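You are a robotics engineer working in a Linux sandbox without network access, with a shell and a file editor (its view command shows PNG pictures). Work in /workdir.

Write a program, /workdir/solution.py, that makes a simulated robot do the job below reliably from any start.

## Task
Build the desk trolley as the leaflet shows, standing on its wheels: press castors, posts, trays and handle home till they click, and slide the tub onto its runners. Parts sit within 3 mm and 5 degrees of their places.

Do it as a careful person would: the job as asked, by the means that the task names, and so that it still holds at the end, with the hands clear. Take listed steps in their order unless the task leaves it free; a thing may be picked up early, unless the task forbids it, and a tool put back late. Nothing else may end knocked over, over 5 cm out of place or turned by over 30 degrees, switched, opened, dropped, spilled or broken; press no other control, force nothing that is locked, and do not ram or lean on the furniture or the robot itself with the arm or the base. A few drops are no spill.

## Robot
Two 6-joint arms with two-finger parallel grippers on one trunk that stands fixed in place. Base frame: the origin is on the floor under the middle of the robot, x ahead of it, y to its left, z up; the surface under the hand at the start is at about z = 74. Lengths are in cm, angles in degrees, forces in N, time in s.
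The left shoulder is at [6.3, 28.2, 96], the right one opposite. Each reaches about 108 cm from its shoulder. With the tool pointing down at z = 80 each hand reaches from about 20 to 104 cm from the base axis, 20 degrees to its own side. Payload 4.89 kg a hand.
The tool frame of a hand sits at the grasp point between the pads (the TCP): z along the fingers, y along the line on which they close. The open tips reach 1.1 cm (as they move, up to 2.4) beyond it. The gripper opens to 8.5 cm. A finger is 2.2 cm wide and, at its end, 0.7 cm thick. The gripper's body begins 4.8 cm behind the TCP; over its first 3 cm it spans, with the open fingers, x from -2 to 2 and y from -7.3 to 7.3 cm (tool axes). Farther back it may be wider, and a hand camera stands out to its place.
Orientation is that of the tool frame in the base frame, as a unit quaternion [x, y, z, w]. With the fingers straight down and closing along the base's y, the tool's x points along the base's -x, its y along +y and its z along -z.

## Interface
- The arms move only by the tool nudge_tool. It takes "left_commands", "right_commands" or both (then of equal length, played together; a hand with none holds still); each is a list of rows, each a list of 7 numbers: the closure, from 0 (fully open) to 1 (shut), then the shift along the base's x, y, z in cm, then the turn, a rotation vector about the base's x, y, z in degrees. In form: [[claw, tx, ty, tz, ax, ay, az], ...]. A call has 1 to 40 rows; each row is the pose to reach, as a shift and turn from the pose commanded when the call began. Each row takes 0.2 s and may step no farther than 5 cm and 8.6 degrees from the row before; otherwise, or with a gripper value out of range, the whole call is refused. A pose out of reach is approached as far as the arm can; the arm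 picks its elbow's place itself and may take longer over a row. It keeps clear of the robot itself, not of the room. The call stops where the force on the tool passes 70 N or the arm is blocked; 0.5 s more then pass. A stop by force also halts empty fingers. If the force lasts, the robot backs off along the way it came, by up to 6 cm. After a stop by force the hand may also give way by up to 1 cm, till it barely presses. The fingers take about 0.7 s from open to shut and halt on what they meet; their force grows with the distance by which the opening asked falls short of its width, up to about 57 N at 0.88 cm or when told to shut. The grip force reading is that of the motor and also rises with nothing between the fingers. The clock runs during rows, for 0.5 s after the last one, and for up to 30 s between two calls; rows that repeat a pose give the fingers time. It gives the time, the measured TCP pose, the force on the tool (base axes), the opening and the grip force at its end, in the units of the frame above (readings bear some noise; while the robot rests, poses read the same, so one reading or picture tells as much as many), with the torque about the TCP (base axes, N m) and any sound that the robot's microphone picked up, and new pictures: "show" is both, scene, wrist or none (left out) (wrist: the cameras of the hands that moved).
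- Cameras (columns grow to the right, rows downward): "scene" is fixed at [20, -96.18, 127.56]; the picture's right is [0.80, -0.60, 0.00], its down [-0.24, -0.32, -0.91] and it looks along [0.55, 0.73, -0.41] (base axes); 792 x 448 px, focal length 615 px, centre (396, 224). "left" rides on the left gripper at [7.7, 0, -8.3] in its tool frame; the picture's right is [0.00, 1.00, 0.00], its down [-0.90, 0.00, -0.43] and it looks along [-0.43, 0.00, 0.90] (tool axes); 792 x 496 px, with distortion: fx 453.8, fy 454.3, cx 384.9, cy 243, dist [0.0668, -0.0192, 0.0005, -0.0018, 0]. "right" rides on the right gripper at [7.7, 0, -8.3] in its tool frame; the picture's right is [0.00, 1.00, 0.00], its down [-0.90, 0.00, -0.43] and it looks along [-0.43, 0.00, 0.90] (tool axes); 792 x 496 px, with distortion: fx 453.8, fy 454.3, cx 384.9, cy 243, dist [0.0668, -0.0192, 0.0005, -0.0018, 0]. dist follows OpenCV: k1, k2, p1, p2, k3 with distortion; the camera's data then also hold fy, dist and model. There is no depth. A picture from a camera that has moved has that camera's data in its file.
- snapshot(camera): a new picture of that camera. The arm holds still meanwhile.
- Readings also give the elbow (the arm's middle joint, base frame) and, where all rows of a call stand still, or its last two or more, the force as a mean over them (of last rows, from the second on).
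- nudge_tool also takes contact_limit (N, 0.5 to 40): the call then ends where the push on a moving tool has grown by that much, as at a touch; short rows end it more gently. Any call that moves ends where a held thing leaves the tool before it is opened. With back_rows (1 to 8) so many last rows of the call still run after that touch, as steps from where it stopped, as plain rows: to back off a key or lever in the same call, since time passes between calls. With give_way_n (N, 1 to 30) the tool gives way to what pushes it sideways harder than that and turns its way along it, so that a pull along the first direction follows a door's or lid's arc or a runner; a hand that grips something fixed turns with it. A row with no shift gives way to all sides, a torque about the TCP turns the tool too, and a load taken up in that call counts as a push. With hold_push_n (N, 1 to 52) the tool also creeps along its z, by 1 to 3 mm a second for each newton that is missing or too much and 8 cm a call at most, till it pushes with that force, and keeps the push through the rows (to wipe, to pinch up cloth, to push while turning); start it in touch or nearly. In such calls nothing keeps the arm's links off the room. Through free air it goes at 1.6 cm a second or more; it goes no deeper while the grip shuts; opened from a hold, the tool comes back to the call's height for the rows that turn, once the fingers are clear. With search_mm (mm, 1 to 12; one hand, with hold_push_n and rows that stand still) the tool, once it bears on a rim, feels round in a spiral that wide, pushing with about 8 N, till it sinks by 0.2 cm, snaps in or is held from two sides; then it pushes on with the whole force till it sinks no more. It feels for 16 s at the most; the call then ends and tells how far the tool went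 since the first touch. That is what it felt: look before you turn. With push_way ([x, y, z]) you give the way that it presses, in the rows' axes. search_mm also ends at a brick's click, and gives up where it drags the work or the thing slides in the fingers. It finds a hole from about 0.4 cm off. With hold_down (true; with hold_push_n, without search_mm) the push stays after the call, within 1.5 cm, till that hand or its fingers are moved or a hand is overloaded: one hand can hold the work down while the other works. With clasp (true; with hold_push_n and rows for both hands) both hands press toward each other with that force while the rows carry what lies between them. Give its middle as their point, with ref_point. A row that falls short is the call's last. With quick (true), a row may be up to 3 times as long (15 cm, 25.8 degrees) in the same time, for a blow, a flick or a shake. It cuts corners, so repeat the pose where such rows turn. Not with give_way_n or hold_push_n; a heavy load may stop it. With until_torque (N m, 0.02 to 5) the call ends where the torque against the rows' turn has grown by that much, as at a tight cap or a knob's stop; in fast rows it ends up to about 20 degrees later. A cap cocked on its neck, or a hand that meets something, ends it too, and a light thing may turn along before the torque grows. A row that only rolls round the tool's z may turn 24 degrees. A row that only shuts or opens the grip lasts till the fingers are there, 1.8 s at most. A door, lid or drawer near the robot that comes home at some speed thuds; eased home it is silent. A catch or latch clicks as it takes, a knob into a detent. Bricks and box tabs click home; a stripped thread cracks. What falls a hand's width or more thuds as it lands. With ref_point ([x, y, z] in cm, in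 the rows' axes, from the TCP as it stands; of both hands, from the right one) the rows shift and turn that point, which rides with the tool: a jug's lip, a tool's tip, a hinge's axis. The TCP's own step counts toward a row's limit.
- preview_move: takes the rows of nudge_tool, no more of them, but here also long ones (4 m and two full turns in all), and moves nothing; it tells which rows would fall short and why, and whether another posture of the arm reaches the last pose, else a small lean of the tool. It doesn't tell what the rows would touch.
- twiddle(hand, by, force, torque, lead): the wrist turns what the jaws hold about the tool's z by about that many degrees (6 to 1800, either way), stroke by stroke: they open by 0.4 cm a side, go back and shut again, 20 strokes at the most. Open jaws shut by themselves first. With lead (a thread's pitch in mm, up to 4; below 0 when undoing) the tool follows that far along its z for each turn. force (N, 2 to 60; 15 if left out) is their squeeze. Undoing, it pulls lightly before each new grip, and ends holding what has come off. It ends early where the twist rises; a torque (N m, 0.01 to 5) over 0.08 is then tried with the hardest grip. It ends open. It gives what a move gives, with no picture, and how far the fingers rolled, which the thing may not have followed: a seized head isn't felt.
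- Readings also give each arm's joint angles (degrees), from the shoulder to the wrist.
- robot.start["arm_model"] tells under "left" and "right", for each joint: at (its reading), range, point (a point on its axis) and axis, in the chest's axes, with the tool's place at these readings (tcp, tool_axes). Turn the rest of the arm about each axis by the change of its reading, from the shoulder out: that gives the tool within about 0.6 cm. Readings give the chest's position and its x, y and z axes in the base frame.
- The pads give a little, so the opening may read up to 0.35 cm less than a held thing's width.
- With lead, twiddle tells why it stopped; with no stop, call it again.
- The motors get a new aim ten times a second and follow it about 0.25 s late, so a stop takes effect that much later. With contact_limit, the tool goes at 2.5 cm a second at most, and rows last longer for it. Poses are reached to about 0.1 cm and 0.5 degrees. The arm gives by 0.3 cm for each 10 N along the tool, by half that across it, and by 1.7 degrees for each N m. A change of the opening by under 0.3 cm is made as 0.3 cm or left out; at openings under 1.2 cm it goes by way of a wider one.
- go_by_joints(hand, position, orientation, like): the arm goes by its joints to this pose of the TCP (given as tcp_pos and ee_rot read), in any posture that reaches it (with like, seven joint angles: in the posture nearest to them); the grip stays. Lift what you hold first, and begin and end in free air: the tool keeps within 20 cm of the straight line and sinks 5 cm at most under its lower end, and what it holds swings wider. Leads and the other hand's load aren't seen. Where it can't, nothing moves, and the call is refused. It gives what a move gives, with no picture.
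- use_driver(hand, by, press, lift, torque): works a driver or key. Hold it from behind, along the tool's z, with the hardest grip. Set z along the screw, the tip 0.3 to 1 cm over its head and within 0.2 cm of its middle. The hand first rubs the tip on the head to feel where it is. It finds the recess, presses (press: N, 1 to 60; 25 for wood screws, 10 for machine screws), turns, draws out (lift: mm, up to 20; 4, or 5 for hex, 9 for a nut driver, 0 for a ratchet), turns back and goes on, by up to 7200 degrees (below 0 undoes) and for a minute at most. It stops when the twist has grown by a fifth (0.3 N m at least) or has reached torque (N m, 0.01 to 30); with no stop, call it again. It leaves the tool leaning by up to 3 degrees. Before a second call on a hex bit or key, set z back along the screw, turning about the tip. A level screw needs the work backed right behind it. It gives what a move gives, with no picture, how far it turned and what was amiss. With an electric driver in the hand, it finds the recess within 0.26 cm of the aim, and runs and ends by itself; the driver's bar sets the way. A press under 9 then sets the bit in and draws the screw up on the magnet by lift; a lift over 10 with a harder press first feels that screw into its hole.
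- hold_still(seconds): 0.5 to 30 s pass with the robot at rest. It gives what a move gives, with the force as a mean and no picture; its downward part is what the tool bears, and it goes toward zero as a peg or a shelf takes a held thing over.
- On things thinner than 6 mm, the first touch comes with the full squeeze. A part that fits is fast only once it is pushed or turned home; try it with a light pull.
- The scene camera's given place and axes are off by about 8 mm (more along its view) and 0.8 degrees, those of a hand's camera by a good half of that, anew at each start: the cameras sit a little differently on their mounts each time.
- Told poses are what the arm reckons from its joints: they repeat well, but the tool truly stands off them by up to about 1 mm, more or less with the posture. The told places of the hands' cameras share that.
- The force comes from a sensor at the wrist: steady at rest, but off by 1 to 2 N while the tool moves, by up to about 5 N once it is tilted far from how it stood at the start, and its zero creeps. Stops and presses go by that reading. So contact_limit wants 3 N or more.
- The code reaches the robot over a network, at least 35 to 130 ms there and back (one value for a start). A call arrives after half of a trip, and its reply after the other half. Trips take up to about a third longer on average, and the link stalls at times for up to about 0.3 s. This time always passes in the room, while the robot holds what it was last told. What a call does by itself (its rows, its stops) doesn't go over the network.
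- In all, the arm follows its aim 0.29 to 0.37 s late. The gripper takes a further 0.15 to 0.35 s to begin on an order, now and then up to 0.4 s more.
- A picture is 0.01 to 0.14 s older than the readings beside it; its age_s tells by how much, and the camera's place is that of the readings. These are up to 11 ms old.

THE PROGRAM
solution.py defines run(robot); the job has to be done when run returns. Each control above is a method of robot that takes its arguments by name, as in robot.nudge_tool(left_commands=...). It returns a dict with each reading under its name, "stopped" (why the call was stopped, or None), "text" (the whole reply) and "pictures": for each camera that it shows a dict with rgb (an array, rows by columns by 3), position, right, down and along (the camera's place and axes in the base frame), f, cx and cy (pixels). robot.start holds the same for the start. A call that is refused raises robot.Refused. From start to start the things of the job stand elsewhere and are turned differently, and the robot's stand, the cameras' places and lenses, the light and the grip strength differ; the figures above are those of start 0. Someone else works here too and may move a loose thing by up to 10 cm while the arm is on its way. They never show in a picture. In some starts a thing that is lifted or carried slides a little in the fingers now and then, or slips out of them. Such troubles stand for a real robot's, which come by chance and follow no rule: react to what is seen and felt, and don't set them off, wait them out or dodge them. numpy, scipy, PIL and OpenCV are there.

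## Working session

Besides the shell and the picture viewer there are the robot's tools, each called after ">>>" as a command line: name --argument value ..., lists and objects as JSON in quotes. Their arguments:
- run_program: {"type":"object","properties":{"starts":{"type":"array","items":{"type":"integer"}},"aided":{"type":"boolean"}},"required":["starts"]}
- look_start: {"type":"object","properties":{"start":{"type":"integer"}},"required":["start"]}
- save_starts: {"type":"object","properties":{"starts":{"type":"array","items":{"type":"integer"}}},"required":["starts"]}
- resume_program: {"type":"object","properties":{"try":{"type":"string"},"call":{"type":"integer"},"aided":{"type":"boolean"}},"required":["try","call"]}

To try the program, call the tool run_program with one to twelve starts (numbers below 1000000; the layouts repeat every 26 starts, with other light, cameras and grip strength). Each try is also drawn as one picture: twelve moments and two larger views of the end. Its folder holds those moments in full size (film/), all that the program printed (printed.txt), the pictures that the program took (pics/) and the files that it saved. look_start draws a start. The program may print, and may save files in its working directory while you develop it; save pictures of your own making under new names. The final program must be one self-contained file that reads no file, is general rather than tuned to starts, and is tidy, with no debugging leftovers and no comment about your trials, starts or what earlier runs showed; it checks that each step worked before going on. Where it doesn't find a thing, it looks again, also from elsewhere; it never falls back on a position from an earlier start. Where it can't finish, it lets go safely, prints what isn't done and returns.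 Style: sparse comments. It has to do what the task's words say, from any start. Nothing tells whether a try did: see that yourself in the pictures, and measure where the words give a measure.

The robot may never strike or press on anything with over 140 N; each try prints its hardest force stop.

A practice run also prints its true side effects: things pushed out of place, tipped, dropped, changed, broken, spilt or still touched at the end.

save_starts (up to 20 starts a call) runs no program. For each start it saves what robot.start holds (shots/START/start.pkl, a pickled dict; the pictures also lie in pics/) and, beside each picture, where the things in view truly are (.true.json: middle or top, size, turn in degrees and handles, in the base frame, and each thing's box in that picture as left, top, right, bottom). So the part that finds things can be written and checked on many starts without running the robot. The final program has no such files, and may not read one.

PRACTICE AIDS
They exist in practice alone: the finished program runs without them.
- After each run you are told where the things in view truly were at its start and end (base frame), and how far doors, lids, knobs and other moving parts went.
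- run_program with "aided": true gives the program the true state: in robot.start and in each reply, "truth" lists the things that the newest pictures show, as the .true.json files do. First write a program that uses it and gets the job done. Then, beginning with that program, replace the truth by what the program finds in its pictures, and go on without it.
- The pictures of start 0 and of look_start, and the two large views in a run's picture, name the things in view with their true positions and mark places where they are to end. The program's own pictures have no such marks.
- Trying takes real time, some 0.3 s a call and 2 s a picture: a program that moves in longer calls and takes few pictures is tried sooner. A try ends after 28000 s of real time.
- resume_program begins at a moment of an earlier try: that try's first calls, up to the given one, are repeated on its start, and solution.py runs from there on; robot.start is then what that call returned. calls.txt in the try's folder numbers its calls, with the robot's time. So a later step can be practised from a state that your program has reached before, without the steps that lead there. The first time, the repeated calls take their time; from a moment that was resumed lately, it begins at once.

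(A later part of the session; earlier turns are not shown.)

```bash
cd /workdir; cat src/g_find.py
```

```text
# ---------------------------------------------------------------- finding things

CELL = 0.4
TRUSTED = 0.4
PLAN = np.moveaxis(np.mgrid[44:128:CELL, -88:66:CELL], 0, -1)


def cells(P):
    return np.clip(np.rint((P[..., :2] - PLAN[0, 0]) / CELL), 0, np.array(PLAN.shape[:2]) - 1).astype(np.int32)


def share(views, P, colours, ignore=(), known=()):
    """For each point: in how many views it has one of the colours, and in how many it can be judged."""
    points = P.reshape(-1, 3).astype(np.float32)
    hits, seen = np.zeros((2, len(points)), np.float32)
    among = lambda kinds: np.isin(np.arange(HIDDEN + 1), kinds)
    for view in views:
        uv = view.project(points)
        inside = np.nonzero(view.within(uv))[0]
        u, v = np.rint(uv[inside]).astype(int).T
        label = view.shown()[v, u]
        for thing in known:
            outline = view.project(thing.corners(0.2))
            lo, hi = outline.min(0), outline.max(0)
            k = np.nonzero(among(thing.colours)[label] & (u > lo[0]) & (u < hi[0]) & (v > lo[1]) & (v < hi[1]))[0]
            if len(k):
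                eye, Q = apply(inv(thing.T), view.eye), apply(inv(thing.T), points[inside[k]])
                depth = np.where(among(colours)[label[k]], 3, 1)[:, None]
                label[k[thing.crate.hides(eye, eye + depth * (Q - eye), 0.2)]] = HIDDEN
        hits[inside] += among(colours)[label]
        seen[inside] += ~among((HIDDEN, *ignore))[label]
    return hits.reshape(P.shape[:-1]), seen.reshape(P.shape[:-1])


def level(height):
    return np.dstack([PLAN, np.full(PLAN.shape[:2], TABLE + height)])


def solidity(views, P, colours, ignore=(), known=()):
    hits, seen = share(views, P, colours, ignore, known)
    return (hits / (seen + 0.4)) ** 2


def open_table(table, leaflet):
    """The cells of the plan where a loose part can be."""
    x, y = np.moveaxis(PLAN, 2, 0)
    free = (x > table.edge - 0.4) & (y > table.sides[0] + 1) & (y < table.sides[1] - 1) & (x < min(table.edge + 55, 114))
    depth, side, _ = np.moveaxis(apply(inv(leaflet.T), level(1)), 2, 0)
    return free & ((depth < -0.5) | (np.abs(side) > leaflet.bounds[1][1]))


def disc(radius):
    n = int(radius / CELL)
    kernel = (np.hypot(*np.mgrid[-n:n + 1, -n:n + 1]) * CELL <= radius).astype(np.float32)
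    return kernel / kernel.sum()


def peaks(values, least, spacing, most):
    values, found = values.copy(), []
    while len(found) < most and values.max() > least:
        found.append(PLAN[np.unravel_index(values.argmax(), values.shape)])
        values[np.linalg.norm(PLAN - found[-1], axis=2) < spacing] = 0
    return found


def beyond(size, yaw):
    """For the cells round a turned rectangle: how far outside it they lie."""
    n = int((np.hypot(*size) / 2 + 2.5) / CELL)
    grid = np.moveaxis(np.mgrid[-n:n + 1, -n:n + 1], 0, -1) * CELL
    return (np.abs(grid @ turn(Z, yaw)[:2, :2]) - np.array(size) / 2).max(2)


def find_rectangles(views, size, height, colours, most, known=(), ignore=(BLACK,)):
    """Poses on the table at which a rectangle of that colour stands out from what is around it."""
    hits, seen = share(views, level(height), colours, ignore, known)
    grey = share(views, level(height), (GREY,), known=known)[0]
    inside, around = (2 * hits - seen) / (seen + 0.1), (seen - 2 * (hits + grey)) / (seen + 0.1)
    yaws, scores = np.arange(0, 180, 5), []
    for yaw in yaws:
        out = beyond(size, yaw)
        kernels = [k.astype(np.float32) / k.sum() for k in ((out < 0) & (out > -3.5), (out > 0.3) & (out < 2))]
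        scores.append(cv2.filter2D(inside, -1, kernels[0]) + cv2.filter2D(around, -1, kernels[1]))
    best, way = np.max(scores, 0), np.argmax(scores, 0)
    return [flat(*xy, TABLE, yaws[way[tuple(cells(xy))]]) for xy in peaks(best, 0.75, min(size), most)]


@functools.lru_cache(4096)
def depth_along(shape, up):
    return shape.bounds(across(up).T)[0][2]


def lowest(shape, R):
    return depth_along(shape, tuple(R[2].round(3)))


def resting(shape, T, height=0.0):
    return pose(T[:3, :3], (*T[:2, 3], TABLE + height - lowest(shape, T[:3, :3])))


def best_views(views, thing, most, others=()):
    """The views that show most of the thing, and largest."""
    P = apply(thing.T, thing.core)
    worth = [view.sees(P, others).mean() ** 2 / np.linalg.norm(view.eye - thing.middle) for view in views]
    return [views[k] for k in np.argsort(worth)[::-1][:most] if worth[k] > 0.1 * max(worth)]


def best_fit(views, thing, poses, spread, others=(), most=3):
    """Fits the thing from each of the poses, and gives the fit that agrees best with the views."""
    thing = Thing(thing.name, thing.shape, poses[0], thing.colours)
    views = best_views(views, thing, most, others)
    pivot = (thing.bounds[0] + thing.bounds[1]) / 2
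    fits = [Fit(thing.shape, T, spread, thing.colours, pivot=pivot) for T in poses]
    return max((adjust(views, [fit], COARSE, others=others) for fit in fits if views), key=lambda fit: fit.score,
               default=fits[0])


def bodies(things, but=None):
    """What may hide a thing from a camera."""
    return [thing.body for thing in things if thing is not but and thing.name not in ("table", "leaflet")]


def presence(views, thing, others=()):
    """The share of the thing that has its colour in the views."""
    P = apply(thing.T, thing.core)
    hits = seen = 0
    for view in views:
        u, v = np.rint(view.project(P[view.sees(P, others)])).astype(int).T
        label = view.label[v, u]
        hits, seen = hits + np.maximum(np.isin(label, thing.colours), 0.7 * (label == GREY)).sum(), seen + len(u)
    return hits / (seen + 0.5)


def confirm(views, thing, spread, others=(), plan=COARSE):
    """Fits the thing from where it is thought to be; tells whether it is there."""
    views, before = best_views(views, thing, 4, others), thing.T
    if views:
        fit = refit(views, thing.fit(spread, pivot=np.mean(thing.bounds, 0)), others, plan)
        thing.T = fit.T
        if fit.score > TRUSTED and presence(views, thing, others) > max(1.05 - fit.score, 0.35):
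            return True
    thing.T = before
    return False


def search(views, thing, points, xy, radius, rotations, heights, most, known):
    """Resting poses near xy that put the thing's points where the views have its colour."""
    size, middle = 0.3, points.mean(0)
    half = radius + np.linalg.norm(points - middle, axis=1).max() + 2 * size
    corner = np.array([xy[0] - half, xy[1] - half, TABLE])
    turned = (points - middle) @ rotations.transpose(0, 2, 1)
    lift = np.array([-lowest(thing.shape, R) + R[2] @ middle for R in rotations])
    turned[:, :, 2] += lift[:, None]
    count = np.ceil(np.array([2 * half, 2 * half, turned[:, :, 2].max() + max(heights)]) / size).astype(int) + 2
    voxels = corner + size * np.moveaxis(np.indices(count), 0, -1)
    views = sorted(views, key=lambda view: -view.sees(voxels[::9, ::9, 4].reshape(-1, 3)).mean())[:7]
    solid = gaussian_filter(solidity(views, voxels, thing.colours, (), known), 0.8).ravel()
    steps = np.arange(-int(radius / size), int(radius / size) + 1, 2)
    shifts = np.array(list(itertools.product(steps, steps, np.rint(np.array(heights) / size).astype(int))))
    strides = np.array([count[1] * count[2], count[2], 1])
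    found = []
    for R, up, cells in zip(rotations, lift, np.rint((turned + (half, half, 0)) / size).astype(int) @ strides):
        scores = solid[cells + (shifts @ strides)[:, None]].sum(1)
        found.append((scores.max(), pose(R, (*xy, TABLE + up) + size * shifts[scores.argmax()] - R @ middle)))
    chosen = []
    for _, T in sorted(found, key=lambda pair: -pair[0])[:150]:
        if len(chosen) < most and all(apart(T, other)[1] > 28 for other in chosen):
            chosen.append(T)
    return chosen


LYING = [0.6, 0.6, 0.02, 0.05, 0.05, 4]
UPRIGHT = [0.4, 0.4, 0.02, 0.05, 0.05, 0.01]
LOOSE = [0.6, 0.6, 0.4, 8, 8, 8]
UPSIDE_DOWN = pose(turn(X, 180))


def find_table(views):
    """The table top as far as it is blue, and the leaflet that stands on it."""
    hits, seen = share(views, level(0), (BLUE,), (BLACK,))
    blue = cv2.morphologyEx((hits > 0.6 * seen).astype(np.uint8), cv2.MORPH_OPEN, np.ones((5, 5), np.uint8)) > 0
    if blue.sum() * CELL ** 2 < 1000:
        raise Trouble("the table is not in view")
    edge = np.median(PLAN[blue.argmax(0), 0, 0][blue.any(0)]) - CELL / 2
    right, left = np.percentile(PLAN[blue][:, 1], (0.3, 99.7))
    table = Thing("table", Shape().box((edge, right - 60, TABLE - 8), (edge + 90, left + 60, TABLE), 0), np.eye(4), ())
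    table.edge, table.sides = edge, (right, left)
    covered = (hits <= 0.15 * seen).astype(np.float32)
    inside = (PLAN[..., 0] > edge + 20) & (PLAN[..., 1] > right + 20) & (PLAN[..., 1] < left - 20)
    feet = [(PLAN[-1, 0, 0], 0.0, 0.0)]
    for yaw in range(-24, 25, 2):
        kernel = (beyond((12, 40), yaw) < 0).astype(np.float32)
        full = cv2.filter2D(covered, -1, kernel / kernel.sum(), borderType=cv2.BORDER_REPLICATE)
        spots = PLAN[inside & (full > 0.985)]
        if len(spots):
            feet.append((*spots[spots[:, 0] < spots[:, 0].min() + 0.5].mean(0), yaw))
    x, y, yaw = min(feet)
    T = flat(x, y, TABLE, yaw) @ pose(turn(Y, 28), -6 * X)
    return [table, Thing("leaflet", Shape().box((0, -23, -1), (14, 23, 33), 0), T, (GREY, CREAM, BLACK))]


def tray_poses(tray, T):
    ends = [T, T @ flat(0, 0, 0, 180)][:1 + (tray.name == "top")]
    return [resting(tray.shape, T @ side) for T in ends for side in (UPSIDE_DOWN, np.eye(4))[:1 + (tray.name != "base")]]


def find_trays(views, trays, known=(), spread=LYING, most_views=3):
    """Gives each tray the outline that it fits best."""
    spots = find_rectangles(views, (20.9, 13.9), 2.2, (CREAM,), len(trays) + 1, known)
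    others = bodies(known)
    fits = [[best_fit(views, tray, tray_poses(tray, T), spread, others, most_views) for T in spots] for tray in trays]
    for choice in sorted(itertools.permutations(range(len(spots)), len(trays)),
                         key=lambda choice: -sum(row[k].score for row, k in zip(fits, choice)))[:1]:
        return [row[k] for row, k in zip(fits, choice)]
    return []


def find_tub(views, tub, known):
    fits = [best_fit(views, tub, [resting(tub.shape, T @ flat(0, 0, 0, yaw) @ side) for yaw in (0, 90)
                                  for side in (np.eye(4), UPSIDE_DOWN)], LYING, bodies(known))
            for T in find_rectangles(views, (12.6, 12.6), 3.5, (CREAM,), 2, known)]
    return max(fits, key=lambda fit: fit.score, default=None)


BLOCKS = ((20.0, 10.4, 1.8), (11.5, 11.1, 1.6), (15.5, 5.0, 1.8))


def find_block(views, size, known):
    """One of the wooden holders that the small parts came in, as a list."""
    x, y, z = size
    for T in find_rectangles(views, (x, y), z, (WOOD,), 1, known, (BLACK, CREAM)):
        block = Thing("holder", Shape().box((-x / 2, -y / 2, 0), (x / 2, y / 2, z)), T, (WOOD,))
        block.T = best_fit(views, block, [T, T @ flat(0, 0, 0, 90)][:1 + (x < 1.3 * y)], LYING, bodies(known), 5).T
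        block.size = size
        return [block]
    return []


def find_racked_posts(views, rack, known):
    holes = [apply(rack.T, (x, y, BLOCKS[0][2])) for x in (-7.5, -2.5, 2.5, 7.5) for y in (-2.7, 2.7)]
    posts = [Thing("post", post_shape(), pose(None, hole)) for hole in holes]
    posts = [post for post in posts if presence(views, post, bodies(known)) > 0.6]
    return [post for post in posts if confirm(views, post, UPRIGHT, bodies(known + posts, post))]


def spun(axes, step):
    return np.array([turn(Z, yaw) @ R for yaw in range(0, 360, step) for R in axes])


HALF_HANDLE = np.array([(0, 5.7, -0.7), (0, 5.7, 0.2), *LEG, (2.37, 2.8, 4.71), (2.37, 0.9, 4.71)])
SEARCHES = {
    "handle": (np.vstack([HALF_HANDLE, HALF_HANDLE @ MIRROR]),
               spun([turn(X, roll) @ turn(Y, tilt) for tilt in range(-135, 91, 15) for roll in (-14, 0, 14)], 10)),
    "post": (np.arange(-0.7, 8.3, 0.8)[:, None] * Z, spun([turn(Y, tilt) for tilt in (0, 70, 90, 110)], 10))}


def fit_loose(views, thing, xy, known):
    """The pose of a small part that lies near xy, on the table or on something low."""
    points, rotations = SEARCHES[thing.name]
    poses = search(views, thing, points, xy, 3.6, rotations, (0, 0.9, 1.7, 2.6), 5, known)
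    return best_fit(views, thing, poses, LOOSE, bodies(known), 4)


def cream_spots(views, known, free):
    solid = free * np.maximum.reduce([solidity(views, level(z), (CREAM,), (), known) for z in (0.9, 2.2, 3.6, 6.3)])
    return peaks(cv2.filter2D((solid > 0.4) * solid, -1, disc(6)), 0.015, 8, 3)


def find_slender(views, thing, known, free):
    """The handle, or a post that lies about."""
    fits = []
    for xy in cream_spots(views, known, free):
        fits.append(fit_loose(views, thing, xy, known))
        if fits[-1].score > 0.55:
            break
    return max(fits, key=lambda fit: fit.score, default=None)


DARK, LIGHT, STEEL = range(3)
AGREEMENT = np.array([[-0.5, -1.0, -0.7, -1.0, 1.0, -0.3, 0.0],
                      [0.3, -0.7, 0.5, 0.0, -1.0, 1.0, 0.0],
                      [0.7, -0.6, 0.4, 0.0, -1.0, 1.0, 0.0]], np.float32)


def castor_skin():
    """Points on a castor, with their normals (none on the stem), colours and weights."""
    rows = [(z * Z, 0 * Z, STEEL, 2.0) for z in (-0.9, -0.6, -0.3, 0.15)] + [(z * Z, 0 * Z, DARK, 2.0) for z in (0.6, 0.9)]
    for side, k in itertools.product((Y, -Y), range(12)):
        out = turn(Y, 30 * k) @ X
        rows += [(AXLE + 1.33 * side + 1.19 * out, side, LIGHT, 1.5), (AXLE + side + 1.45 * out, out, DARK, 1.0)]
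    return [np.array(column) for column in zip(*rows)]


SKIN = castor_skin()
CASTOR_RESTS = spun([turn(Y, tilt) for tilt in (52.3, 0, -85)] + [turn(X, tilt) for tilt in (-90, -66, 66, 90)], 10)


def castor_at(R, centre):
    return pose(R, centre - R @ AXLE)


def castor_likeness(views, rotations, centres, others):
    """For each rotation at each wheel centre: how well a castor's dark and light parts agree with the views."""
    points, normals, kinds, weights = SKIN
    out, N = (k @ rotations.transpose(0, 2, 1) for k in (points - AXLE, normals))
    middle = centres.mean(0, keepdims=True)
    total, count = np.zeros((len(rotations), len(centres))), np.full(len(centres), 0.5)
    for view in views:
        toward = unit(view.eye - middle[0])
        clear = (out @ toward > 0) | (np.linalg.norm(np.cross(out, toward), axis=2) > 1.8)
        facing = (weights * np.where(normals.any(1), np.clip(1.3 * N @ toward - 0.2, 0, 1), clear)).astype(np.float32)
        seen = np.nonzero(view.sees(centres + 1.5 * toward, others))[0]
        worth = np.pad(AGREEMENT[:, view.shown()], ((0, 0), (200, 200), (200, 200)))
        pixels = lambda uv: np.rint(uv).astype(int) @ (1, worth.shape[2])
        offsets = pixels((view.project(middle + out.reshape(-1, 3)) - view.project(middle)).clip(-199, 199))
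        at = pixels(view.project(centres[seen]).clip(0, view.size - 1) + 200)
        for k, (offset, weight) in enumerate(zip(offsets.reshape(facing.shape) + kinds * worth[0].size, facing)):
            total[k, seen] += weight[weight > 0] @ worth.ravel()[offset[weight > 0, None] + at]
        count[seen] += 1
    heights = np.array([R[2] @ AXLE - lowest(castor_shape(), R) for R in rotations])
    return total / count / 25 - 3 * np.maximum(TABLE + heights[:, None] - 0.2 - centres[:, 2], 0)


def sharing_wheel(T):
    """The ways in which a castor can rest with its wheel just so."""
    found = [T]
    for R in CASTOR_RESTS:
        along = R[:, 1] @ T[:3, 1]
        if abs(along) > 0.985:
            rival = castor_at(align(R[:, 1], np.sign(along) * T[:3, 1]) @ R, apply(T, AXLE))
            if all(apart(rival, other)[1] > 7 for other in found):
                found.append(rival)
    return np.array(found)


def fit_castor(views, xy, free, others, taken):
    """The castor that lies or stands near xy, clear of those taken."""
    castor = Thing("castor", castor_shape(), castor_at(np.eye(3), np.array([*xy, TABLE + 2.5])), (BLACK, GREY))
    views = best_views(views, castor, 5, others)
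    steps = np.arange(-1.75, 1.8, 0.25)
    centres = np.array(list(itertools.product(steps, steps, np.arange(1.35, 4.4, 0.3)))) + (*xy, TABLE)
    hits = sum(share(views, centres + 0.7 * way, castor.colours)[0] for way in (X, Y, Z, -X, -Y, -Z))
    hits *= free[tuple(cells(centres).T)]
    for other in taken:
        hits[other.distance(centres) < 0.9] = 0
    if not hits.any():
        return None
    centres = centres[np.argsort(-hits)[:min(800, (hits >= 0.7 * hits.max()).sum())]]
    scores, chosen = castor_likeness(views, CASTOR_RESTS, centres, others), []
    for k in np.argsort(-scores.max(1))[:80]:
        T = castor_at(CASTOR_RESTS[k], centres[scores[k].argmax()])
        if len(chosen) < 5 and all(apart(T, other)[1] > 25 for other in chosen):
            chosen.append(T)
    fit = castor.fit([0.4, 0.4, 0.2, 6, 6, 8], pivot=AXLE)
    tried = lambda T, plan: adjust(views, [fit.at(T)], plan, others=others)
    likeness = lambda T: castor_likeness(views, T[None, :3, :3], apply(T, [AXLE]), others).item()
    merit = lambda fit: fit.evidence + 40 * likeness(fit.T) - 12 * (fit.T[2, 0] > 0.9)
    best = max((tried(T, plan) for T in chosen for plan in (COARSE[2:], CLOSE)), key=merit)
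    rivals = sharing_wheel(best.T)
    scores = castor_likeness(views, rivals[:, :3, :3], apply(best.T, [AXLE]), others)[:, 0]
    best = max([best] + [tried(T, FINE) for T in rivals[np.argsort(-scores)[:8]]], key=merit)
    twin = best.T @ swung(np.eye(4), turn(AXLE + 0.3 * Z, 180), AXLE)
    return max((refit(views, fit.at(T), others, COARSE[2:]) for T in (best.T, twin)), key=merit)


def dark_spots(views, known, free, most):
    solid = [solidity(views, level(z), (BLACK,), (GREY,), known) for z in (1.6, 3.3, 4.3)]
    return peaks(free * np.maximum.reduce([cv2.filter2D(k, -1, disc(1.3)) for k in solid]), 0.2, 2.2, most)


def find_castors(views, known, free, most):
    taken = [thing for thing in known if thing.name in ("castor", "wheel")]
    found, doubtful = [], []
    clear = lambda xy, gap: all(math.dist(xy[:2], other.middle[:2]) > gap for other in found)
    for xy in dark_spots(views, known, free, most + 4):
        if len(found) < most and clear(xy, 1.8):
            fit = fit_castor(views, xy, free, bodies(known + found), taken + found)
            if fit and fit.score > TRUSTED:
                (found if fit.score > 0.6 else doubtful).append(Thing("castor", castor_shape(), fit.T, fit.colours))
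    for castor in doubtful:
        if len(found) < most and clear(castor.middle, 2.4):
            found.append(castor)
    return found
```

```bash
cd /workdir; cat src/h_look.py
```

```text
# ---------------------------------------------------------------- taking stock

KIT = {"castor": 4, "post": 8, "shelf": 1, "top": 1, "handle": 1, "tub": 1}
SHAPES = {"castor": castor_shape(), "post": post_shape(), "shelf": tray_shape("shelf"), "top": tray_shape("top"),
          "handle": handle_shape(), "tub": tub_shape()}
SWIVEL = Shape().rod(0 * Z, (WHEELS_HIGH - STUB - 0.1) * Z, 2.4, 0, (0, 0))
STANDING = [0.5, 0.5, 0.08, 0.1, 0.1, 2]


def new_part(name, T=None):
    return Thing(name, SHAPES[name], T, (BLACK, GREY) if name == "castor" else (CREAM,))


class Looker(Mover):
    """Keeps track of the loose parts, and of the trolley, whose axes are those of its base."""

    def __init__(self, robot):
        super().__init__(robot)
        self.trolley = Thing("base", tray_shape("base"))
        self.wanted = dict(KIT)
        self.table = self.leaflet = None
        self.holders, self.wheel_seats = [], []
        self.scatter, self.calibrated, self.rolled = 0.0, False, False

    def parts(self, *names):
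        return [thing for thing in self.things if thing.name in (names or KIT)]

    @property
    def upright(self):
        return self.trolley.T[2, 2] > 0

    def levelled(self, T):
        """The trolley's pose as it must be on the table: on its wheels, or on its rim."""
        level = flat(*T[:2, 3], TABLE + WHEELS_HIGH, heading(T[:3, 0]))
        return level if T[2, 2] > 0 else shifted(level, (RIM - WHEELS_HIGH) * Z) @ UPSIDE_DOWN

    def sweep(self):
        """Pictures of the whole table from above; from a little elsewhere each further time."""
        views, scatter, self.scatter = [], self.scatter, 3.0
        for arm, ys in ((self.right, (-8, -32, -56)), (self.left, (-6, 14, 34))):
            self.park(self.other(arm))
            self.spread(arm, OPEN)
            for x, y, pitch in [(70, y, 4) for y in ys] + [(97, y, 24) for y in ys[::-1]]:
                point = (x, y, TABLE) + scatter * self.random.uniform(-1, 1, 3)
                poses = [self.drawn_in(arm, sighting(point, distance, 0.5 * arm.bearing(point), pitch))
                         for distance in (44, 49, 54)]
                free = self.clearance(arm, poses) > 1.5
                if free.any():
                    self.travel(arm, poses[int(free.argmax())])
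                    views.append(self.look(arm))
        return views

    def circle(self, arm, point):
        """Pictures of one spot from many sides, with the hand rolled both ways."""
        views = []
        for distance, yaw, pitch, roll in ((30, 0, 15, 0), (29, 0, 20, 85), (27, 40, 42, 0), (23, 0, 40, 0),
                                           (27, -40, 42, 0), (29, 0, 20, -85), (25, 0, 0, 0)):
            poses = [sighting(point, distance + back, arm.bearing(point) + yaw, pitch + more, roll)
                     for back in (0, 4, 8) for more in (0, 8, 16, 24)]
            free = self.clearance(arm, poses) > 1.5
            if free.any():
                self.travel(arm, poses[int(free.argmax())])
                views.append(self.look(arm))
        return views

    def calibrate(self):
        """Finds how the hand cameras sit on their mounts, from pictures of the trays."""
        room = Thing("room", Shape().box((45, -95, 60), (130, 70, 86), 0).box((90, -50, 60), (130, 35, 90), 0)
                     .box((96, -50, 60), (130, 35, 102), 0), np.eye(4))
        self.things, self.holders = [room], []
        for arm in self.arms:
            arm.camera = Camera()
        trays = [self.trolley, new_part("shelf"), new_part("top")]
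        wide = self.sweep()
        found = find_trays(wide, trays, (), [0.6, 0.6, 0.8, 0.05, 0.05, 4], 1)
        if not found:
            raise Trouble("the three trays are not in view")
        for tray, fit in zip(trays, found):
            tray.T = resting(tray.shape, fit.T)
        room.reshape(Shape().box((45, -95, 60), (130, 70, 85), 0))
        self.things = [room, find_table(wide)[1]]
        close = []
        for arm in (self.left, self.right):
            self.park(self.other(arm))
            close += self.circle(arm, self.trolley.middle)
        self.align_cameras(trays, wide, close)
        self.table, self.leaflet = find_table(wide)
        self.things = [self.table, self.leaflet, self.trolley]
        self.take_stock(wide + close)
        self.calibrated = True

    def align_cameras(self, trays, wide, close):
        mounts = [Mount(arm.camera) for arm in self.arms]
        fits = [tray.fit([1, 1, 0.02, 0.05, 0.05, 3]) for tray in trays]
        for fit, tray in zip(fits, trays):
            fit.views = wide + close if tray is self.trolley else best_views(wide, tray, 4)
        adjust(wide + close, fits, ((30, True), (22, True)) + COARSE + FINE[2:], mounts)
        for fit, tray in zip(fits, trays):
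            tray.T = fit.T
        if fits[0].score < TRUSTED:
            raise Trouble("the cameras don't agree on the base")

    def find_trolley(self, views):
        trolley = self.trolley
        trolley.T = self.levelled(trolley.T)
        others = bodies(self.things, trolley)
        if confirm(views, trolley, STANDING, others):
            return
        tiers = 2 - self.wanted["shelf"] - self.wanted["top"]
        sides = [np.eye(4)] * (not self.wanted["castor"]) + [UPSIDE_DOWN] * (self.wanted["post"] == KIT["post"])
        fits = []
        for side in sides:
            height = self.levelled(side)[2, 3] - TABLE + (2.2 + TIER * tiers) * (side[2, 2] > 0)
            for T in find_rectangles(views, (20.9, 13.9), height, (CREAM,), 3, self.parts("shelf", "top", "tub")):
                poses = [self.levelled(T @ flat(0, 0, 0, yaw) @ side) for yaw in (0, 180)]
                poses.sort(key=lambda T: apart(T, trolley.T)[1])
                fits.append(best_fit(views, trolley, poses[:1 + (tiers == 2)], LYING, others))
        lying = [thing for thing in self.parts("shelf", "top", "tub") if thing.middle[2] < TABLE + 4]
        fits = [fit for fit in fits if fit.score > TRUSTED and room_for(trolley, [fit.T], lying)[0] > -0.9]
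        if not fits:
            raise Trouble("the trolley is not in view")
        trolley.T = max(fits, key=lambda fit: fit.score - apart(fit.T, trolley.T)[0] / 100).T
        self.rolled |= self.upright

    def take_stock(self, views):
        """Checks the things that are known against the views, and seeks the parts that are missing."""
        there = lambda thing: thing.name != "castor" and confirm(views, thing, LYING, bodies(self.things, thing))
        stood, riders = self.trolley.T, []
        for thing in self.holders + self.parts():
            if not there(thing):
                self.things.remove(thing)
                riders += [thing] * bool(room_for(thing, [thing.T], [self.trolley])[0] < 0)
        self.holders = [thing for thing in self.holders if thing in self.things]
        self.find_trolley(views)
        for thing in riders:
            thing.T = self.trolley.T @ inv(stood) @ thing.T
            if thing.name in KIT and there(thing):
                self.things.append(thing)
        missing = lambda name: self.wanted[name] - len(self.parts(name))
        known = lambda: self.things[1:]
        trays = [new_part(name) for name in ("shelf", "top") if missing(name)]
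        for tray, fit in zip(trays, find_trays(views, trays, known()) if trays else ()):
            self.note(tray.name, fit)
        if missing("tub"):
            self.note("tub", find_tub(views, new_part("tub"), known()))
        for size in BLOCKS:
            if all(holder.size != size for holder in self.holders):
                found = find_block(views, size, known())
                self.holders += found
                self.things += found
                if found and size == BLOCKS[0]:
                    self.things += find_racked_posts(views, found[0], known())[:max(missing("post"), 0)]
        free = open_table(self.table, self.leaflet)
        for name in ("handle", "post"):
            while missing(name) > 0 and self.note(name, find_slender(views, new_part(name), known(), free)):
                pass
            if missing(name) > 0:
                self.seek(name, cream_spots(views, known(), free))
        if missing("castor") > 0:
            self.things += find_castors(views, known() + self.wheels(), free, missing("castor"))
        if missing("castor") > 0:
            self.seek("castor", dark_spots(views, known() + self.wheels(), free, 3))

    def seek(self, name, spots):
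        """Looks from close by at spots that have the colour of a missing part."""
        for xy in spots:
            if len(self.parts(name)) < self.wanted[name]:
                R, shape = turn(Y, 90), SHAPES[name]
                self.things.append(new_part(name, resting(shape, pose(R, (*xy, 0) - R @ shape.middle))))
                try:
                    self.inspect(self.things[-1])
                except Trouble:
                    self.things.pop()

    def wheels(self):
        return [Thing("wheel", SWIVEL, self.trolley.T @ seat, (BLACK, GREY)) for seat in self.wheel_seats]

    def note(self, name, fit):
        if fit and fit.score > TRUSTED:
            self.things.append(new_part(name, fit.T))
            return True

    def watch(self, arm, P, but=None, eyes=(), pitches=(38, 52, 64, 75), distances=(23, 29, 36)):
        """A picture with the points in sight, taken from another side than the eyes."""
        centre = P.mean(0)
        poses = np.array([sighting(centre, distance, arm.bearing(centre) + yaw, pitch)
                          for distance in distances for pitch in pitches for yaw in range(-105, 106, 15)])
        lenses = (poses @ LENS)[:, :3, 3]
        cost = arm.strain(poses) + np.linalg.norm(lenses - centre, axis=1) / 20
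        cost += np.linalg.norm(poses[:, :3, 3] - arm.T[:3, 3], axis=1) / 80
        for eye in eyes:
            cost += 1.5 * (unit(lenses - centre) @ unit(eye - centre)) ** 2
        other = self.other(arm)
        things = self.around(arm, [] if other.grasp else [other])
        screens = [(inv(thing.T), thing) for thing in things if thing is not but and thing is not self.table]
        queue = [(cost[k], False, k) for k in np.nonzero(np.isfinite(cost))[0]]
        heapq.heapify(queue)
        tries = 0
        while queue and tries < 6:
            value, judged, k = heapq.heappop(queue)
            if not judged:
                hidden = np.zeros(len(P), bool)
                for back, thing in screens:
                    eye, Q = apply(back, lenses[k]), apply(back, P)
                    if thing.crate.hides(eye, Q).any():
                        hidden |= thing.shape.hides(eye, Q)
                heapq.heappush(queue, (value + 3 * hidden.mean(), True, k))
            elif self.clearance(arm, poses[[k]], things, care=4)[0] > 3:
                tries += 1
                if self.route(arm, poses[k], things)[0]:
                    self.travel(arm, poses[k])
                    return self.look(arm)
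        raise Trouble("there is no free place to look from")

    def nearer(self, thing):
        return min(self.arms, key=lambda arm: math.dist(arm.shoulder, thing.middle))

    def inspect(self, thing):
        """Finds from close by how a small part lies."""
        racked = thing.name == "post" and thing.T[2, 2] > 0.99 and abs(thing.T[2, 3] - TABLE - BLOCKS[0][2]) < 0.3
        if racked or thing.name not in ("castor", *SEARCHES):
            return
        arm, views = self.nearer(thing), []
        for pitches in ((10, 25, 40), (45, 58), (45, 58)):
            views.append(self.watch(arm, apply(thing.T, thing.core), thing, [view.eye for view in views], pitches,
                                    (19, 24, 31) if thing.name == "castor" else (23, 29, 36)))
        rest = [other for other in self.things[1:] if other is not thing]
        if thing.name == "castor":
            return self.inspect_castors(views, thing)
        if not confirm(views, thing, LOOSE, bodies(rest)):
            thing.T = fit_loose(views, thing, thing.middle[:2], rest).T
            if not confirm(views, thing, LOOSE, bodies(rest), FINE):
                raise Trouble(f"the {thing.name} is not where it was")

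    def inspect_castors(self, views, first):
        """Finds a castor afresh, and with it those that lie close by."""
        off = lambda castor, spot=first.middle: math.dist(castor.middle, spot)
        near = sorted((castor for castor in self.parts("castor") if off(castor) < 6), key=off)
        known = [thing for thing in self.things[1:] if thing not in near] + self.wheels()
        free = open_table(self.table, self.leaflet) & (np.linalg.norm(PLAN - first.middle[:2], axis=2) < 7)
        found = find_castors(views, known, free, len(near))
        if not found:
            raise Trouble("the castor is not where it was")
        unseen = sorted(near, key=lambda old: min(off(new, old.middle) for new in found))[len(found):]
        for old, new in zip([castor for castor in near if castor not in unseen], sorted(found, key=off)):
            old.T = new.T
        if first in unseen:
            raise Trouble("the castor is not where it was")

    def locate_trolley(self, arm):
        corners = apply(self.levelled(self.trolley.T), CORNERS)
        self.find_trolley([self.watch(arm, corners, self.trolley, pitches=(15, 28, 40), distances=(29, 34, 40))])
```

```bash
cd /workdir; cat src/e_parts.py src/d_vision.py
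```

```text
# ---------------------------------------------------------------- the parts

CORNERS = np.array([(9.2, 5.7, 0), (9.2, -5.7, 0), (-9.2, -5.7, 0), (-9.2, 5.7, 0)])
WALL_X, WALL_Y, WALL, RIM, FLOOR = 10.34, 6.85, 0.64, 2.6, 0.55
STUB, RUNNER = 1.32, 1.1
STEM, WHEEL, WHEEL_WIDTH = 1.1, 1.425, 2.68
AXLE = np.array([0.885, 0, 2.34])
POST, SPIGOT, TIER = 8.55, 1.15, 10.11
WHEELS_HIGH = STUB + AXLE[2] + WHEEL
BAR = np.array([2.37, 0, 4.71])
TUB_RIM, TUB_WALL, TUB_HANGS, TUB_SAG = 3.6, 5.84, 0.55, 4.3


def tray_shape(kind):
    """A tray, open side up, from the middle of its underside."""
    s = Shape().box((0.3 - WALL_X, 0.3 - WALL_Y, 0.03), (WALL_X - 0.3, WALL_Y - 0.3, FLOOR), 0)
    for k in (-1, 1):
        for out, far, along in ((k * X, WALL_X, 4.15 * Y), (k * Y, WALL_Y, 7.65 * X)):
            foot, top = far * out, (RIM - 0.03) * Z
            s.box(foot + 0.03 * (Z - out) - 1.08 * along, foot - (WALL - 0.03) * out + top - 0.03 * Z + 1.08 * along, 0)
            for edge, inward in ((foot, Z - out), (foot + top, -Z - out), (foot + top - WALL * out, out - Z)):
                s.rounded(edge - along, edge + along, inward, 0.12)
            s.line(foot - WALL * out + FLOOR * Z - along, foot - WALL * out + FLOOR * Z + along, 0.2)
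        if kind == "top":
            s.box((k * 7.1, -6.2, 0), (k * 6.8, 6.2, -RUNNER), 0.5)
            s.box((k * 6.8, -6.2, -0.8), (k * 5.98, 6.2, -RUNNER), 0.5)
    for c in CORNERS:
        s.rod(c, c + RIM * Z, 1.43, caps=(0, 0)).ring(c, Z, 1.42).ring(c + RIM * Z, Z, 1.41)
        if kind != "top" or c[0] > 0:
            s.ring(c + RIM * Z, Z, 0.8, 3)
        if kind == "base":
            s.rod(c, c - STUB * Z, 0.82, caps=(0.3, 1)).ring(c - STUB * Z, Z, 0.384, 3)
        else:
            s.ring(c, Z, 1.0, 2)
    return s


@functools.cache
def castor_shape():
    """From the seat of its collar, with the stem toward -z."""
    s = Shape().rod(-STEM * Z, 0 * Z, 0.38, 3, (1, 0)).rod(0 * Z, 0.34 * Z, 0.735, 2)
    s.rod(0.34 * Z, 1.3 * Z, 0.69, 3, (0, 0), r_end=0.6)
    s.rod(AXLE - 1.33 * Y, AXLE + 1.33 * Y, WHEEL, caps=(1.5, 1.5))
    s.rod((0.92, -1.32, 2.22), (0.92, 1.32, 2.22), 1.52, caps=(0.3, 0.3))
    return s.ring(AXLE - 1.33 * Y, Y, 0.956, 2).ring(AXLE + 1.33 * Y, Y, 0.956, 2)


@functools.cache
def post_shape():
    """From its shoulder, with the spigot toward -z."""
    s = Shape().rod(0 * Z, POST * Z, 1.01, caps=(1, 0)).rod(-SPIGOT * Z, 0 * Z, 0.8, caps=(1, 0))
    return s.ring(POST * Z, Z, 0.98).ring(POST * Z, Z, 0.8, 2)


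def about_axle(degrees):
    return swung(np.eye(4), turn(Y, degrees), AXLE)


LEG = np.array([(0, 5.7, 1.1), (0, 5.7, 2.19), (1.41, 5.7, 3.99), (2.13, 5.26, 4.53), (2.37, 4.44, 4.71)])


@functools.cache
def handle_shape():
    """From between the seats of its collars, with the pegs toward -z, leaning toward +x."""
    s = Shape().rod(LEG[-1], LEG[-1] @ MIRROR, 0.8, caps=(0, 0))
    for leg in (LEG, LEG @ MIRROR):
        seat = leg[0] * (1, 1, 0)
        s.rod(seat, leg[0], 1.02, caps=(1, 0.5)).rod(seat - 1.13 * Z, seat, 0.8, caps=(1, 0))
        for a, b in zip(leg, leg[1:]):
            s.rod(a, b, 0.8, caps=(0, 0))
    return s


@functools.cache
def tub_shape(rim=1.0):
    """From the middle of its underside; the flanges toward +-x ride on the runners. rim weighs their edges."""
    s, top, under = Shape().box((-5.35, -5.3, 0.03), (5.35, 5.3, 0.5), 0), TUB_RIM * Z, (TUB_RIM - 0.23) * Z
    flange, mouth, body = np.array([(6.6, 6.2, 0), (5.69, 5.64, 0), (5.89, TUB_WALL, 0)])
    for k in (-1, 1):
        for out, along in ((k * X, Y), (k * Y, X)):
            s.box((flange - 0.03) * (out - along) + under + 0.02 * Z, mouth * out + (flange - 0.03) * along + top - 0.02 * Z, 0)
            s.box((body - 0.03) * out - (body - 1.0) * along + 0.5 * Z, mouth * out + (body - 1.0) * along + under, 0)
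            for size, z, inward, r in ((flange, top, -Z - out, 0.08), (flange, under, Z - out, 0.08), (mouth, top, out - Z, 0.05)):
                s.rounded(size * (out - along) + z, size * (out + along) + z, inward, r, rim, 0)
            s.rounded(body * (out - 0.82 * along), body * (out + 0.82 * along), Z - out, 0.56, 2, 0)
        for out in np.array([(k, -1, 0), (k, 1, 0)]):
            s.rounded(body * out + 0.5 * Z, body * out + under, -out, 1.08, 3, 0)
            s.box((body - 1.2) * out + 0.3 * Z, (body - 0.36) * out + under, 0)
    return s


def fingertip(width):
    """How far the tips reach beyond the TCP at this opening."""
    return 2.35 - 5.7 * (1 - np.sqrt(1 - (max(width / 2 - 0.55, 0) / 5.7) ** 2))


@functools.cache
def hand_shape(width, camera=True):
    s, tip, gap = Shape(), fingertip(width), width / 2
    for k in (-1, 1):
        s.box((-1.1, k * gap, tip - 3.75), (1.1, k * (gap + 0.7), tip))
        s.box((-0.7, k * (gap + 0.5), tip - 3.75), (0.7, k * (gap + 1.35), tip - 0.6))
        s.box((-1.4, k * (gap + 0.1), tip - 5.6), (1.4, k * (gap + 2.8), tip - 3.7))
        s.rod((0, k * (gap + 2.0), tip - 4.8), (0, k * (4.9 + 0.08 * width), -7.2 - 0.25 * width), 1.2)
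        s.rod((0, k * (gap + 0.9), tip - 5.0), (0, k * 1.3, -8), 1.1)
    s.box((-2, -4.2, -10.5), (2, 4.2, -4.9)).rod(-22 * Z, -10 * Z, 4.0).box((-5.4, -1.7, -12), (-2.9, 1.7, -8.2))
    if camera:
        s.box((6.0, -1.9, -11.7), (10.1, 1.9, -7.8)).rod((3.5, 0, -12.3), (7.5, 0, -10.3), 0.9)
    return s


@functools.cache
def filling(shape, least):
    return shape.balls(least)


class Thing:
    def __init__(self, name, shape, T=None, colours=(CREAM,)):
        self.name, self.T, self.colours = name, T, colours
        self.reshape(shape)

    def reshape(self, shape):
        self.shape, self.bounds = shape, shape.bounds()
        self.crate = Shape().box(*self.bounds, 0)

    @property
    def balls(self):
        return filling(self.shape, 0.5)

    @property
    def core(self):
        return filling(self.shape, 0.8)[:, :3]

    @property
    def body(self):
        return self.shape, self.T

    @property
    def middle(self):
        return apply(self.T, (self.bounds[0] + self.bounds[1]) / 2)

    def corners(self, grow=0.0):
        return apply(self.T, list(itertools.product(*zip(self.bounds[0] - grow, self.bounds[1] + grow))))

    def fit(self, spread, **more):
        return Fit(self.shape, self.T, spread, self.colours, **more)

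    def distance(self, P, within=np.inf):
        """Signed distances; those beyond within are only bounded from below."""
        P = apply(inv(self.T), P)
        d = np.maximum(self.bounds[0] - P, P - self.bounds[1]).max(-1)
        near = d < within
        if near.any():
            d[near] = self.shape.distance(P[near])
        return d

# ---------------------------------------------------------------- pictures

OTHER, BLUE, CREAM, WOOD, BLACK, GREY, HIDDEN = range(7)


class Camera:
    """What is known of one hand camera: its error on the mount, and its colour cast."""

    def __init__(self):
        self.error = np.eye(4)
        self.cast = None


def told_pose(picture):
    U, _, Vt = np.linalg.svd(np.column_stack([picture[k] for k in ("right", "down", "along")]))
    return pose(U @ Vt, picture["position"])


class View:
    """One picture, with what hides parts of it as (shape, pose) pairs."""

    def __init__(self, picture, camera, screens=()):
        self.camera, self.screens = camera, list(screens)
        self.told = told_pose(picture)
        self.f = np.array([picture["f"], picture.get("fy", picture["f"])])
        self.centre = np.array([picture["cx"], picture["cy"]])
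        self.dist = np.array(picture.get("dist", np.zeros(5)), float)
        self.rgb = np.array(picture["rgb"], np.uint8)
        self.size = np.array(self.rgb.shape[1::-1])
        self.label = self._classify(cv2.GaussianBlur(self.rgb.astype(np.float32), (0, 0), 1.0))
        self._shown = None, None

    def _classify(self, rgb):
        r, g, b = np.moveaxis(np.log(rgb + 4), 2, 0)
        warm, green, light = r - b, g - (r + b) / 2, rgb.mean(2)
        table = (warm < -0.35) & (np.abs(green) < 0.18) & (light > 35)
        if table.mean() > 0.08:
            self.camera.cast = np.median(warm[table]) + 0.63, np.median(green[table]) - 0.04
        cast = self.camera.cast or (0.0, 0.0)
        warm, green = warm - cast[0], green - cast[1]
        level = np.median(light[table]) if table.mean() > 0.08 else np.percentile(light, 60)
        label = np.full(light.shape, OTHER, np.uint8)
        plain = np.abs(green - 0.05) < 0.2
        label[plain & (np.abs(warm) < 0.33)] = GREY
        label[plain & (warm < -0.3)] = BLUE
        label[(warm > 0.1) & (warm < 0.62) & (green > 0.19 * warm) & (green < 0.3)] = CREAM
        label[(warm > 0.42) & (green <= 0.19 * warm) & (green > -0.1)] = WOOD
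        label[(light < 0.62 * level) & (np.abs(warm + 0.02) < 0.26) & (np.abs(green) < 0.11)] = BLACK
        return label

    @property
    def T(self):
        return self.told @ self.camera.error

    @property
    def eye(self):
        return self.T[:3, 3]

    @functools.lru_cache(10)
    def image(self, colours):
        """The smoothed picture or, with colours, their mask."""
        if not colours:
            return cv2.GaussianBlur(self.rgb.astype(np.float32), (0, 0), 0.7)
        worth = [1 if kind in colours else 0.5 * (kind == GREY and CREAM in colours) for kind in range(HIDDEN)]
        return cv2.GaussianBlur(np.float32(worth)[self.label], (0, 0), 1.2)

    def project(self, P):
        back = inv(self.T).astype(P.dtype)
        x, y, depth = back[:3, :3] @ P.T + back[:3, 3:]
        depth = np.maximum(depth, 1e-3)
        x, y = (x / depth).clip(-1.5, 1.5), (y / depth).clip(-1.5, 1.5)
        r2 = x * x + y * y
        (k1, k2, p1, p2, k3), (fx, fy), (cx, cy) = self.dist.tolist(), self.f.tolist(), self.centre.tolist()
        near = np.minimum(r2, 1.6)
        gain = 1 + near * (k1 + near * (k2 + near * k3)) + 2 * p1 * y + 2 * p2 * x
        return np.column_stack([(x * gain + p2 * r2) * fx + cx, (y * gain + p1 * r2) * fy + cy])

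    def rays(self, uv):
        K = np.array([[self.f[0], 0, self.centre[0]], [0, self.f[1], self.centre[1]], [0, 0, 1]])
        xy = cv2.undistortPoints(np.array(uv, float).reshape(-1, 1, 2), K, self.dist).reshape(-1, 2)
        return np.column_stack([xy, np.ones(len(xy))]) @ self.T[:3, :3].T

    def on_plane(self, uv, z):
        d = self.rays(uv)
        return self.eye + d * ((z - self.eye[2]) / d[:, 2:])

    def within(self, uv, margin=3):
        u, v = uv.T
        return (u > margin) & (v > margin) & (u < self.size[0] - 1 - margin) & (v < self.size[1] - 1 - margin)

    def shown(self):
        """The labels, with the hands blanked out."""
        if self._shown[0] is not self.camera.error:
            w, h = self.size // 8
            ends = self.eye + 70 * self.rays(np.mgrid[:h, :w][::-1].reshape(2, -1).T * 8 + 3.5)
            hidden = np.zeros(len(ends), bool)
            for shape, T in self.screens:
                hidden |= shape.hides(apply(inv(T), self.eye), apply(inv(T), ends), 0.3)
            hidden = np.kron(hidden.reshape(h, w), np.ones((8, 8), bool))
            label = self.label.copy()
            label[:8 * h, :8 * w][hidden] = HIDDEN
            self._shown = self.camera.error, label
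        return self._shown[1]

    def sees(self, P, others=()):
        seen = self.within(self.project(P))
        for shape, T in self.screens + list(others):
            back = inv(T)
            seen[seen] = ~shape.hides(apply(back, self.eye), apply(back, P[seen]))
        return seen


def sample(image, uv):
    shape = uv.shape[:-1]
    uv = uv.reshape(-1, 2).astype(np.float32)
    uv = np.concatenate([uv, np.zeros((-len(uv) % 1000 or 1000 * (len(uv) == 0), 2), np.float32)])
    out = cv2.remap(image, uv.reshape(-1, 1000, 2), None, cv2.INTER_LINEAR, borderMode=cv2.BORDER_REPLICATE)
    return out.reshape(len(uv), -1)[:int(np.prod(shape))].reshape(shape + image.shape[2:])


def edge_slopes(view, shape, T, reach, colours, others):
    """How the picture changes across the shape's edges, by half pixels. With colours, only its outline against that mask."""
    eye = apply(inv(T), view.eye)
    P, along, weight = shape.edges(eye, max(0.12, np.linalg.norm(eye) / 90))
    seen = view.sees(apply(T, P), others)
    P, along, weight = P[seen], along[seen], weight[seen]
    side = unit(np.cross(along, P - eye))
    if colours:
        near = [shape.hides(eye, eye + 3 * (P + 0.12 * k * side - eye)) for k in (-1, 1)]
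        side = side * np.where(near[0], 1, -1)[:, None]
        P, along, side, weight = (k[near[0] != near[1]] for k in (P, along, side, np.ones(len(P))))
    W = apply(T, P)
    uv = view.project(W)
    tangent = unit(view.project(apply(T, P + 0.01 * along)) - uv)
    normal = tangent[:, ::-1] * (1, -1)
    normal *= np.where(((view.project(apply(T, P + 0.01 * side)) - uv) * normal).sum(1) < 0, -1, 1)[:, None]
    s = np.arange(-reach - 1.5, reach + 1.75, 0.5)
    spots = uv[:, None] + s[:, None] * normal[:, None]
    profile = sum(sample(view.image(colours), spots + k * tangent[:, None]) for k in (-1.3, 0, 1.3)) / 3
    slope = profile[:, :-4] - profile[:, 4:]
    slope = slope / 0.2 if colours else np.linalg.norm(slope, axis=2) / (4 + 0.03 * profile[:, 2:-2].mean(2))
    before, middle, after = slope[:, :-2], slope[:, 1:-1], slope[:, 2:]
    peaks = np.where((middle >= before) & (middle > after) & (middle > 1), middle, 0)
    return P, normal, weight, peaks, s[3:-3] + 0.25 * (after - before) / np.maximum(2 * middle - before - after, 1e-6)


def match_edges(view, shape, T, reach, colours=None, others=()):
    """Pairs the shape's edges with the picture's."""
    P, normal, weight, peaks, offsets = edge_slopes(view, shape, T, reach, colours, others)
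    nearness = np.exp(-0.7 * np.linspace(-1, 1, peaks.shape[1]) ** 2)
    pick = np.arange(len(P)), (np.sqrt(peaks.clip(0, 8)) * nearness).argmax(1)
    target = (view.project(apply(T, P)) * normal).sum(1) + np.where(peaks[pick] > 0, offsets[pick], 0)
    return P, normal, target, weight, (peaks[pick] / 3).clip(0, 1)


def rates(view, fit, P, normal):
    """How fast edge points cross the picture as the fit moves, and as the camera does."""
    W, R = apply(fit.T, P), view.T[:3, :3]
    Q = (W - view.eye) @ R
    dQ = normal * view.f / Q[:, 2:]
    dQ = np.column_stack([dQ, -(dQ * Q[:, :2]).sum(1) / Q[:, 2]])
    dW = dQ @ R.T
    return np.hstack([dW, np.cross(W - apply(fit.T, fit.pivot), dW)]) @ fit.basis, -np.hstack([dQ, np.cross(Q, dQ)])


class Fit:
    """A shape whose pose is sought. spread holds its leeway: shifts (cm), then turns (degrees), in axes."""

    def __init__(self, shape, T, spread, colours=(CREAM,), axes=None, pivot=(0, 0, 0)):
        self.shape, self.T, self.colours, self.pivot = shape, T.copy(), colours, np.array(pivot, float)
        axes = np.eye(3) if axes is None else axes
        scale = np.concatenate([spread[:3], np.radians(spread[3:])])
        self.basis = np.kron(np.eye(2), axes) * scale
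        self.gone = np.zeros(6)
        self.score = self.evidence = 0.0

    def at(self, T):
        fit = copy.copy(self)
        fit.T, fit.gone = T, np.zeros(6)
        return fit

    def step(self, x):
        move = self.basis @ x
        self.T = shifted(swung(self.T, cv2.Rodrigues(move[3:])[0], apply(self.T, self.pivot)), move[:3])
        self.gone += x
        return self


COARSE = ((16, True), (10, True), (6, True), (4, False), (3, False), (2, False), (2, False))
FINE = COARSE[3:]
CLOSE = ((6, False),) + FINE
SCORE = lambda fit: fit.score


def adjust(views, fits, plan=COARSE, cameras=(), others=()):
    """Moves the fits, and the given cameras on their mounts, till the edges agree with the views."""
    bodies = list(fits) + list(cameras)
    n = 6 * len(bodies)
    for reach, outline in plan:
        pairs = []
        for view in views:
            for k, fit in enumerate(fits):
                if view in getattr(fit, "views", views):
                    rest = list(others) + [(f.shape, f.T) for f in fits if f is not fit and view in getattr(f, "views", views)]
                    pairs.append((view, k) + match_edges(view, fit.shape, fit.T, reach,
                                                         fit.colours if outline else None, rest))
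        for sweep in range(3):
            H = np.eye(n)
            g = -np.concatenate([b.gone for b in bodies])
            tally = np.zeros((len(fits), 2))
            for view, k, P, normal, target, weight, strength in pairs:
                miss = target - (view.project(apply(fits[k].T, P)) * normal).sum(1)
                J = np.zeros((len(P), n))
                J[:, 6 * k:6 * k + 6], by_camera = rates(view, fits[k], P, normal)
                for j, mount in enumerate(cameras, len(fits)):
                    if mount.camera is view.camera:
                        J[:, 6 * j:6 * j + 6] = by_camera @ mount.basis
                width = max(0.7, reach * 0.4 / (1 + 0.5 * sweep))
                w = weight * strength / (1 + (miss / width) ** 2) ** 2 / (2.0 * width) ** 2
                H += J.T @ (J * w[:, None])
                g += J.T @ (w * miss)
                tally[k] += (weight * (strength > 0) * np.exp(-(miss / 1.5) ** 2)).sum(), weight.sum()
            x = np.linalg.solve(H, g)
            for j, body in enumerate(bodies):
                body.step(x[6 * j:6 * j + 6])
    for fit, (agreeing, total) in zip(fits, tally):
        fit.score, fit.evidence = agreeing / (total + 5), (agreeing - 0.45 * total) / len(views)
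    return fits[0]


def scan(views, fit, others, most=4):
    """The likeliest few poses within the fit's leeway, since edges that run side by side can mislead one."""
    J, weights, answers, grid = [], [], [], np.linspace(-1.5, 1.5, 121)
    for view, colours in itertools.product(views, (None, fit.colours)):
        scale = view.f[0] / max(np.linalg.norm(apply(fit.T, fit.shape.middle) - view.eye), 10)
        P, normal, weight, peaks, _ = edge_slopes(view, fit.shape, fit.T, round(1.5 * scale), colours, others)
        columns = np.rint(np.linspace(0, peaks.shape[1] - 1, len(grid))).astype(int)
        answers.append(maximum_filter1d((peaks / 5).clip(0, 1), 2)[:, columns])
        J.append(rates(view, fit, P, normal)[0] / scale / (grid[1] - grid[0]))
        weights.append(weight)
    J, weights, answers = (np.concatenate(k).astype(np.float32) for k in (J, weights, answers))
    random, x = np.random.default_rng(0), np.zeros((1, 6))
    for scatter, blur, count in ((1.4, 8, 5000), (0.5, 5, 3000), (0.25, 3.5, 2000), (0.12, 3, 1500)):
        x = np.vstack([x, x[random.integers(len(x), size=count)] + random.normal(0, scatter, (count, 6))])
        near = answers.copy()
        for k in range(-2 * int(blur), 2 * int(blur) + 1):
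            np.maximum(near, np.roll(answers, k, 1) * math.exp(-(k / blur) ** 2), out=near)
        near[:, [0, -1]] = 0
        merit = []
        for batch in np.array_split(x.astype(np.float32), count // 100):
            columns = (batch @ J.T + len(grid) / 2).clip(0, len(grid) - 1).astype(np.int32)
            merit.append(near.ravel()[columns + len(grid) * np.arange(len(J), dtype=np.int32)] @ weights)
        x = x[np.argsort(0.003 * (x * x).sum(1) - np.concatenate(merit) / (weights.sum() + 1))[:count // 25]]
    chosen = []
    for candidate in x:
        if len(chosen) < most and all(np.abs(J @ (candidate - other)).max(initial=0) > 8 for other in chosen):
            chosen.append(candidate)
    return [fit.at(fit.T).step(candidate).T for candidate in chosen]


def refit(views, fit, others=(), plan=COARSE):
    """The best fit from several starts."""
    tried = lambda T, plan: adjust(views, [fit.at(T)], plan, others=others)
    return max([tried(fit.T, plan)] + [tried(T, FINE) for T in scan(views, fit, others)], key=SCORE)


def register(views, fits, others=(), pinned=1):
    """Fits a part and the trolley to each other. All but the first views may shift a little, as the arms' readings do."""
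    part, trolley = fits
    part = refit(views, part, [*others, (trolley.shape, trolley.T)])
    trolley = refit(views, trolley, [*others, (part.shape, part.T)])
    fits = [fit.at(fit.T) for fit in (part, trolley)]
    for view in views[pinned:]:
        view.camera = copy.copy(view.camera)
    adjust(views, fits, FINE, [Mount(view.camera, (0.2, 0.2, 0.2), 0.2) for view in views[pinned:]], others)
    return fits


class Mount:
    """A camera's place on its mount, as something to adjust."""

    def __init__(self, camera, shifts=(0.6, 0.6, 1.0), degrees=0.7):
        self.camera = camera
        self.basis = np.diag([*shifts] + [np.radians(degrees)] * 3)
        self.gone = np.zeros(6)

    def step(self, x):
        move = self.basis @ x
        self.camera.error = self.camera.error @ pose(cv2.Rodrigues(move[3:])[0], move[:3])
        self.gone += x
```

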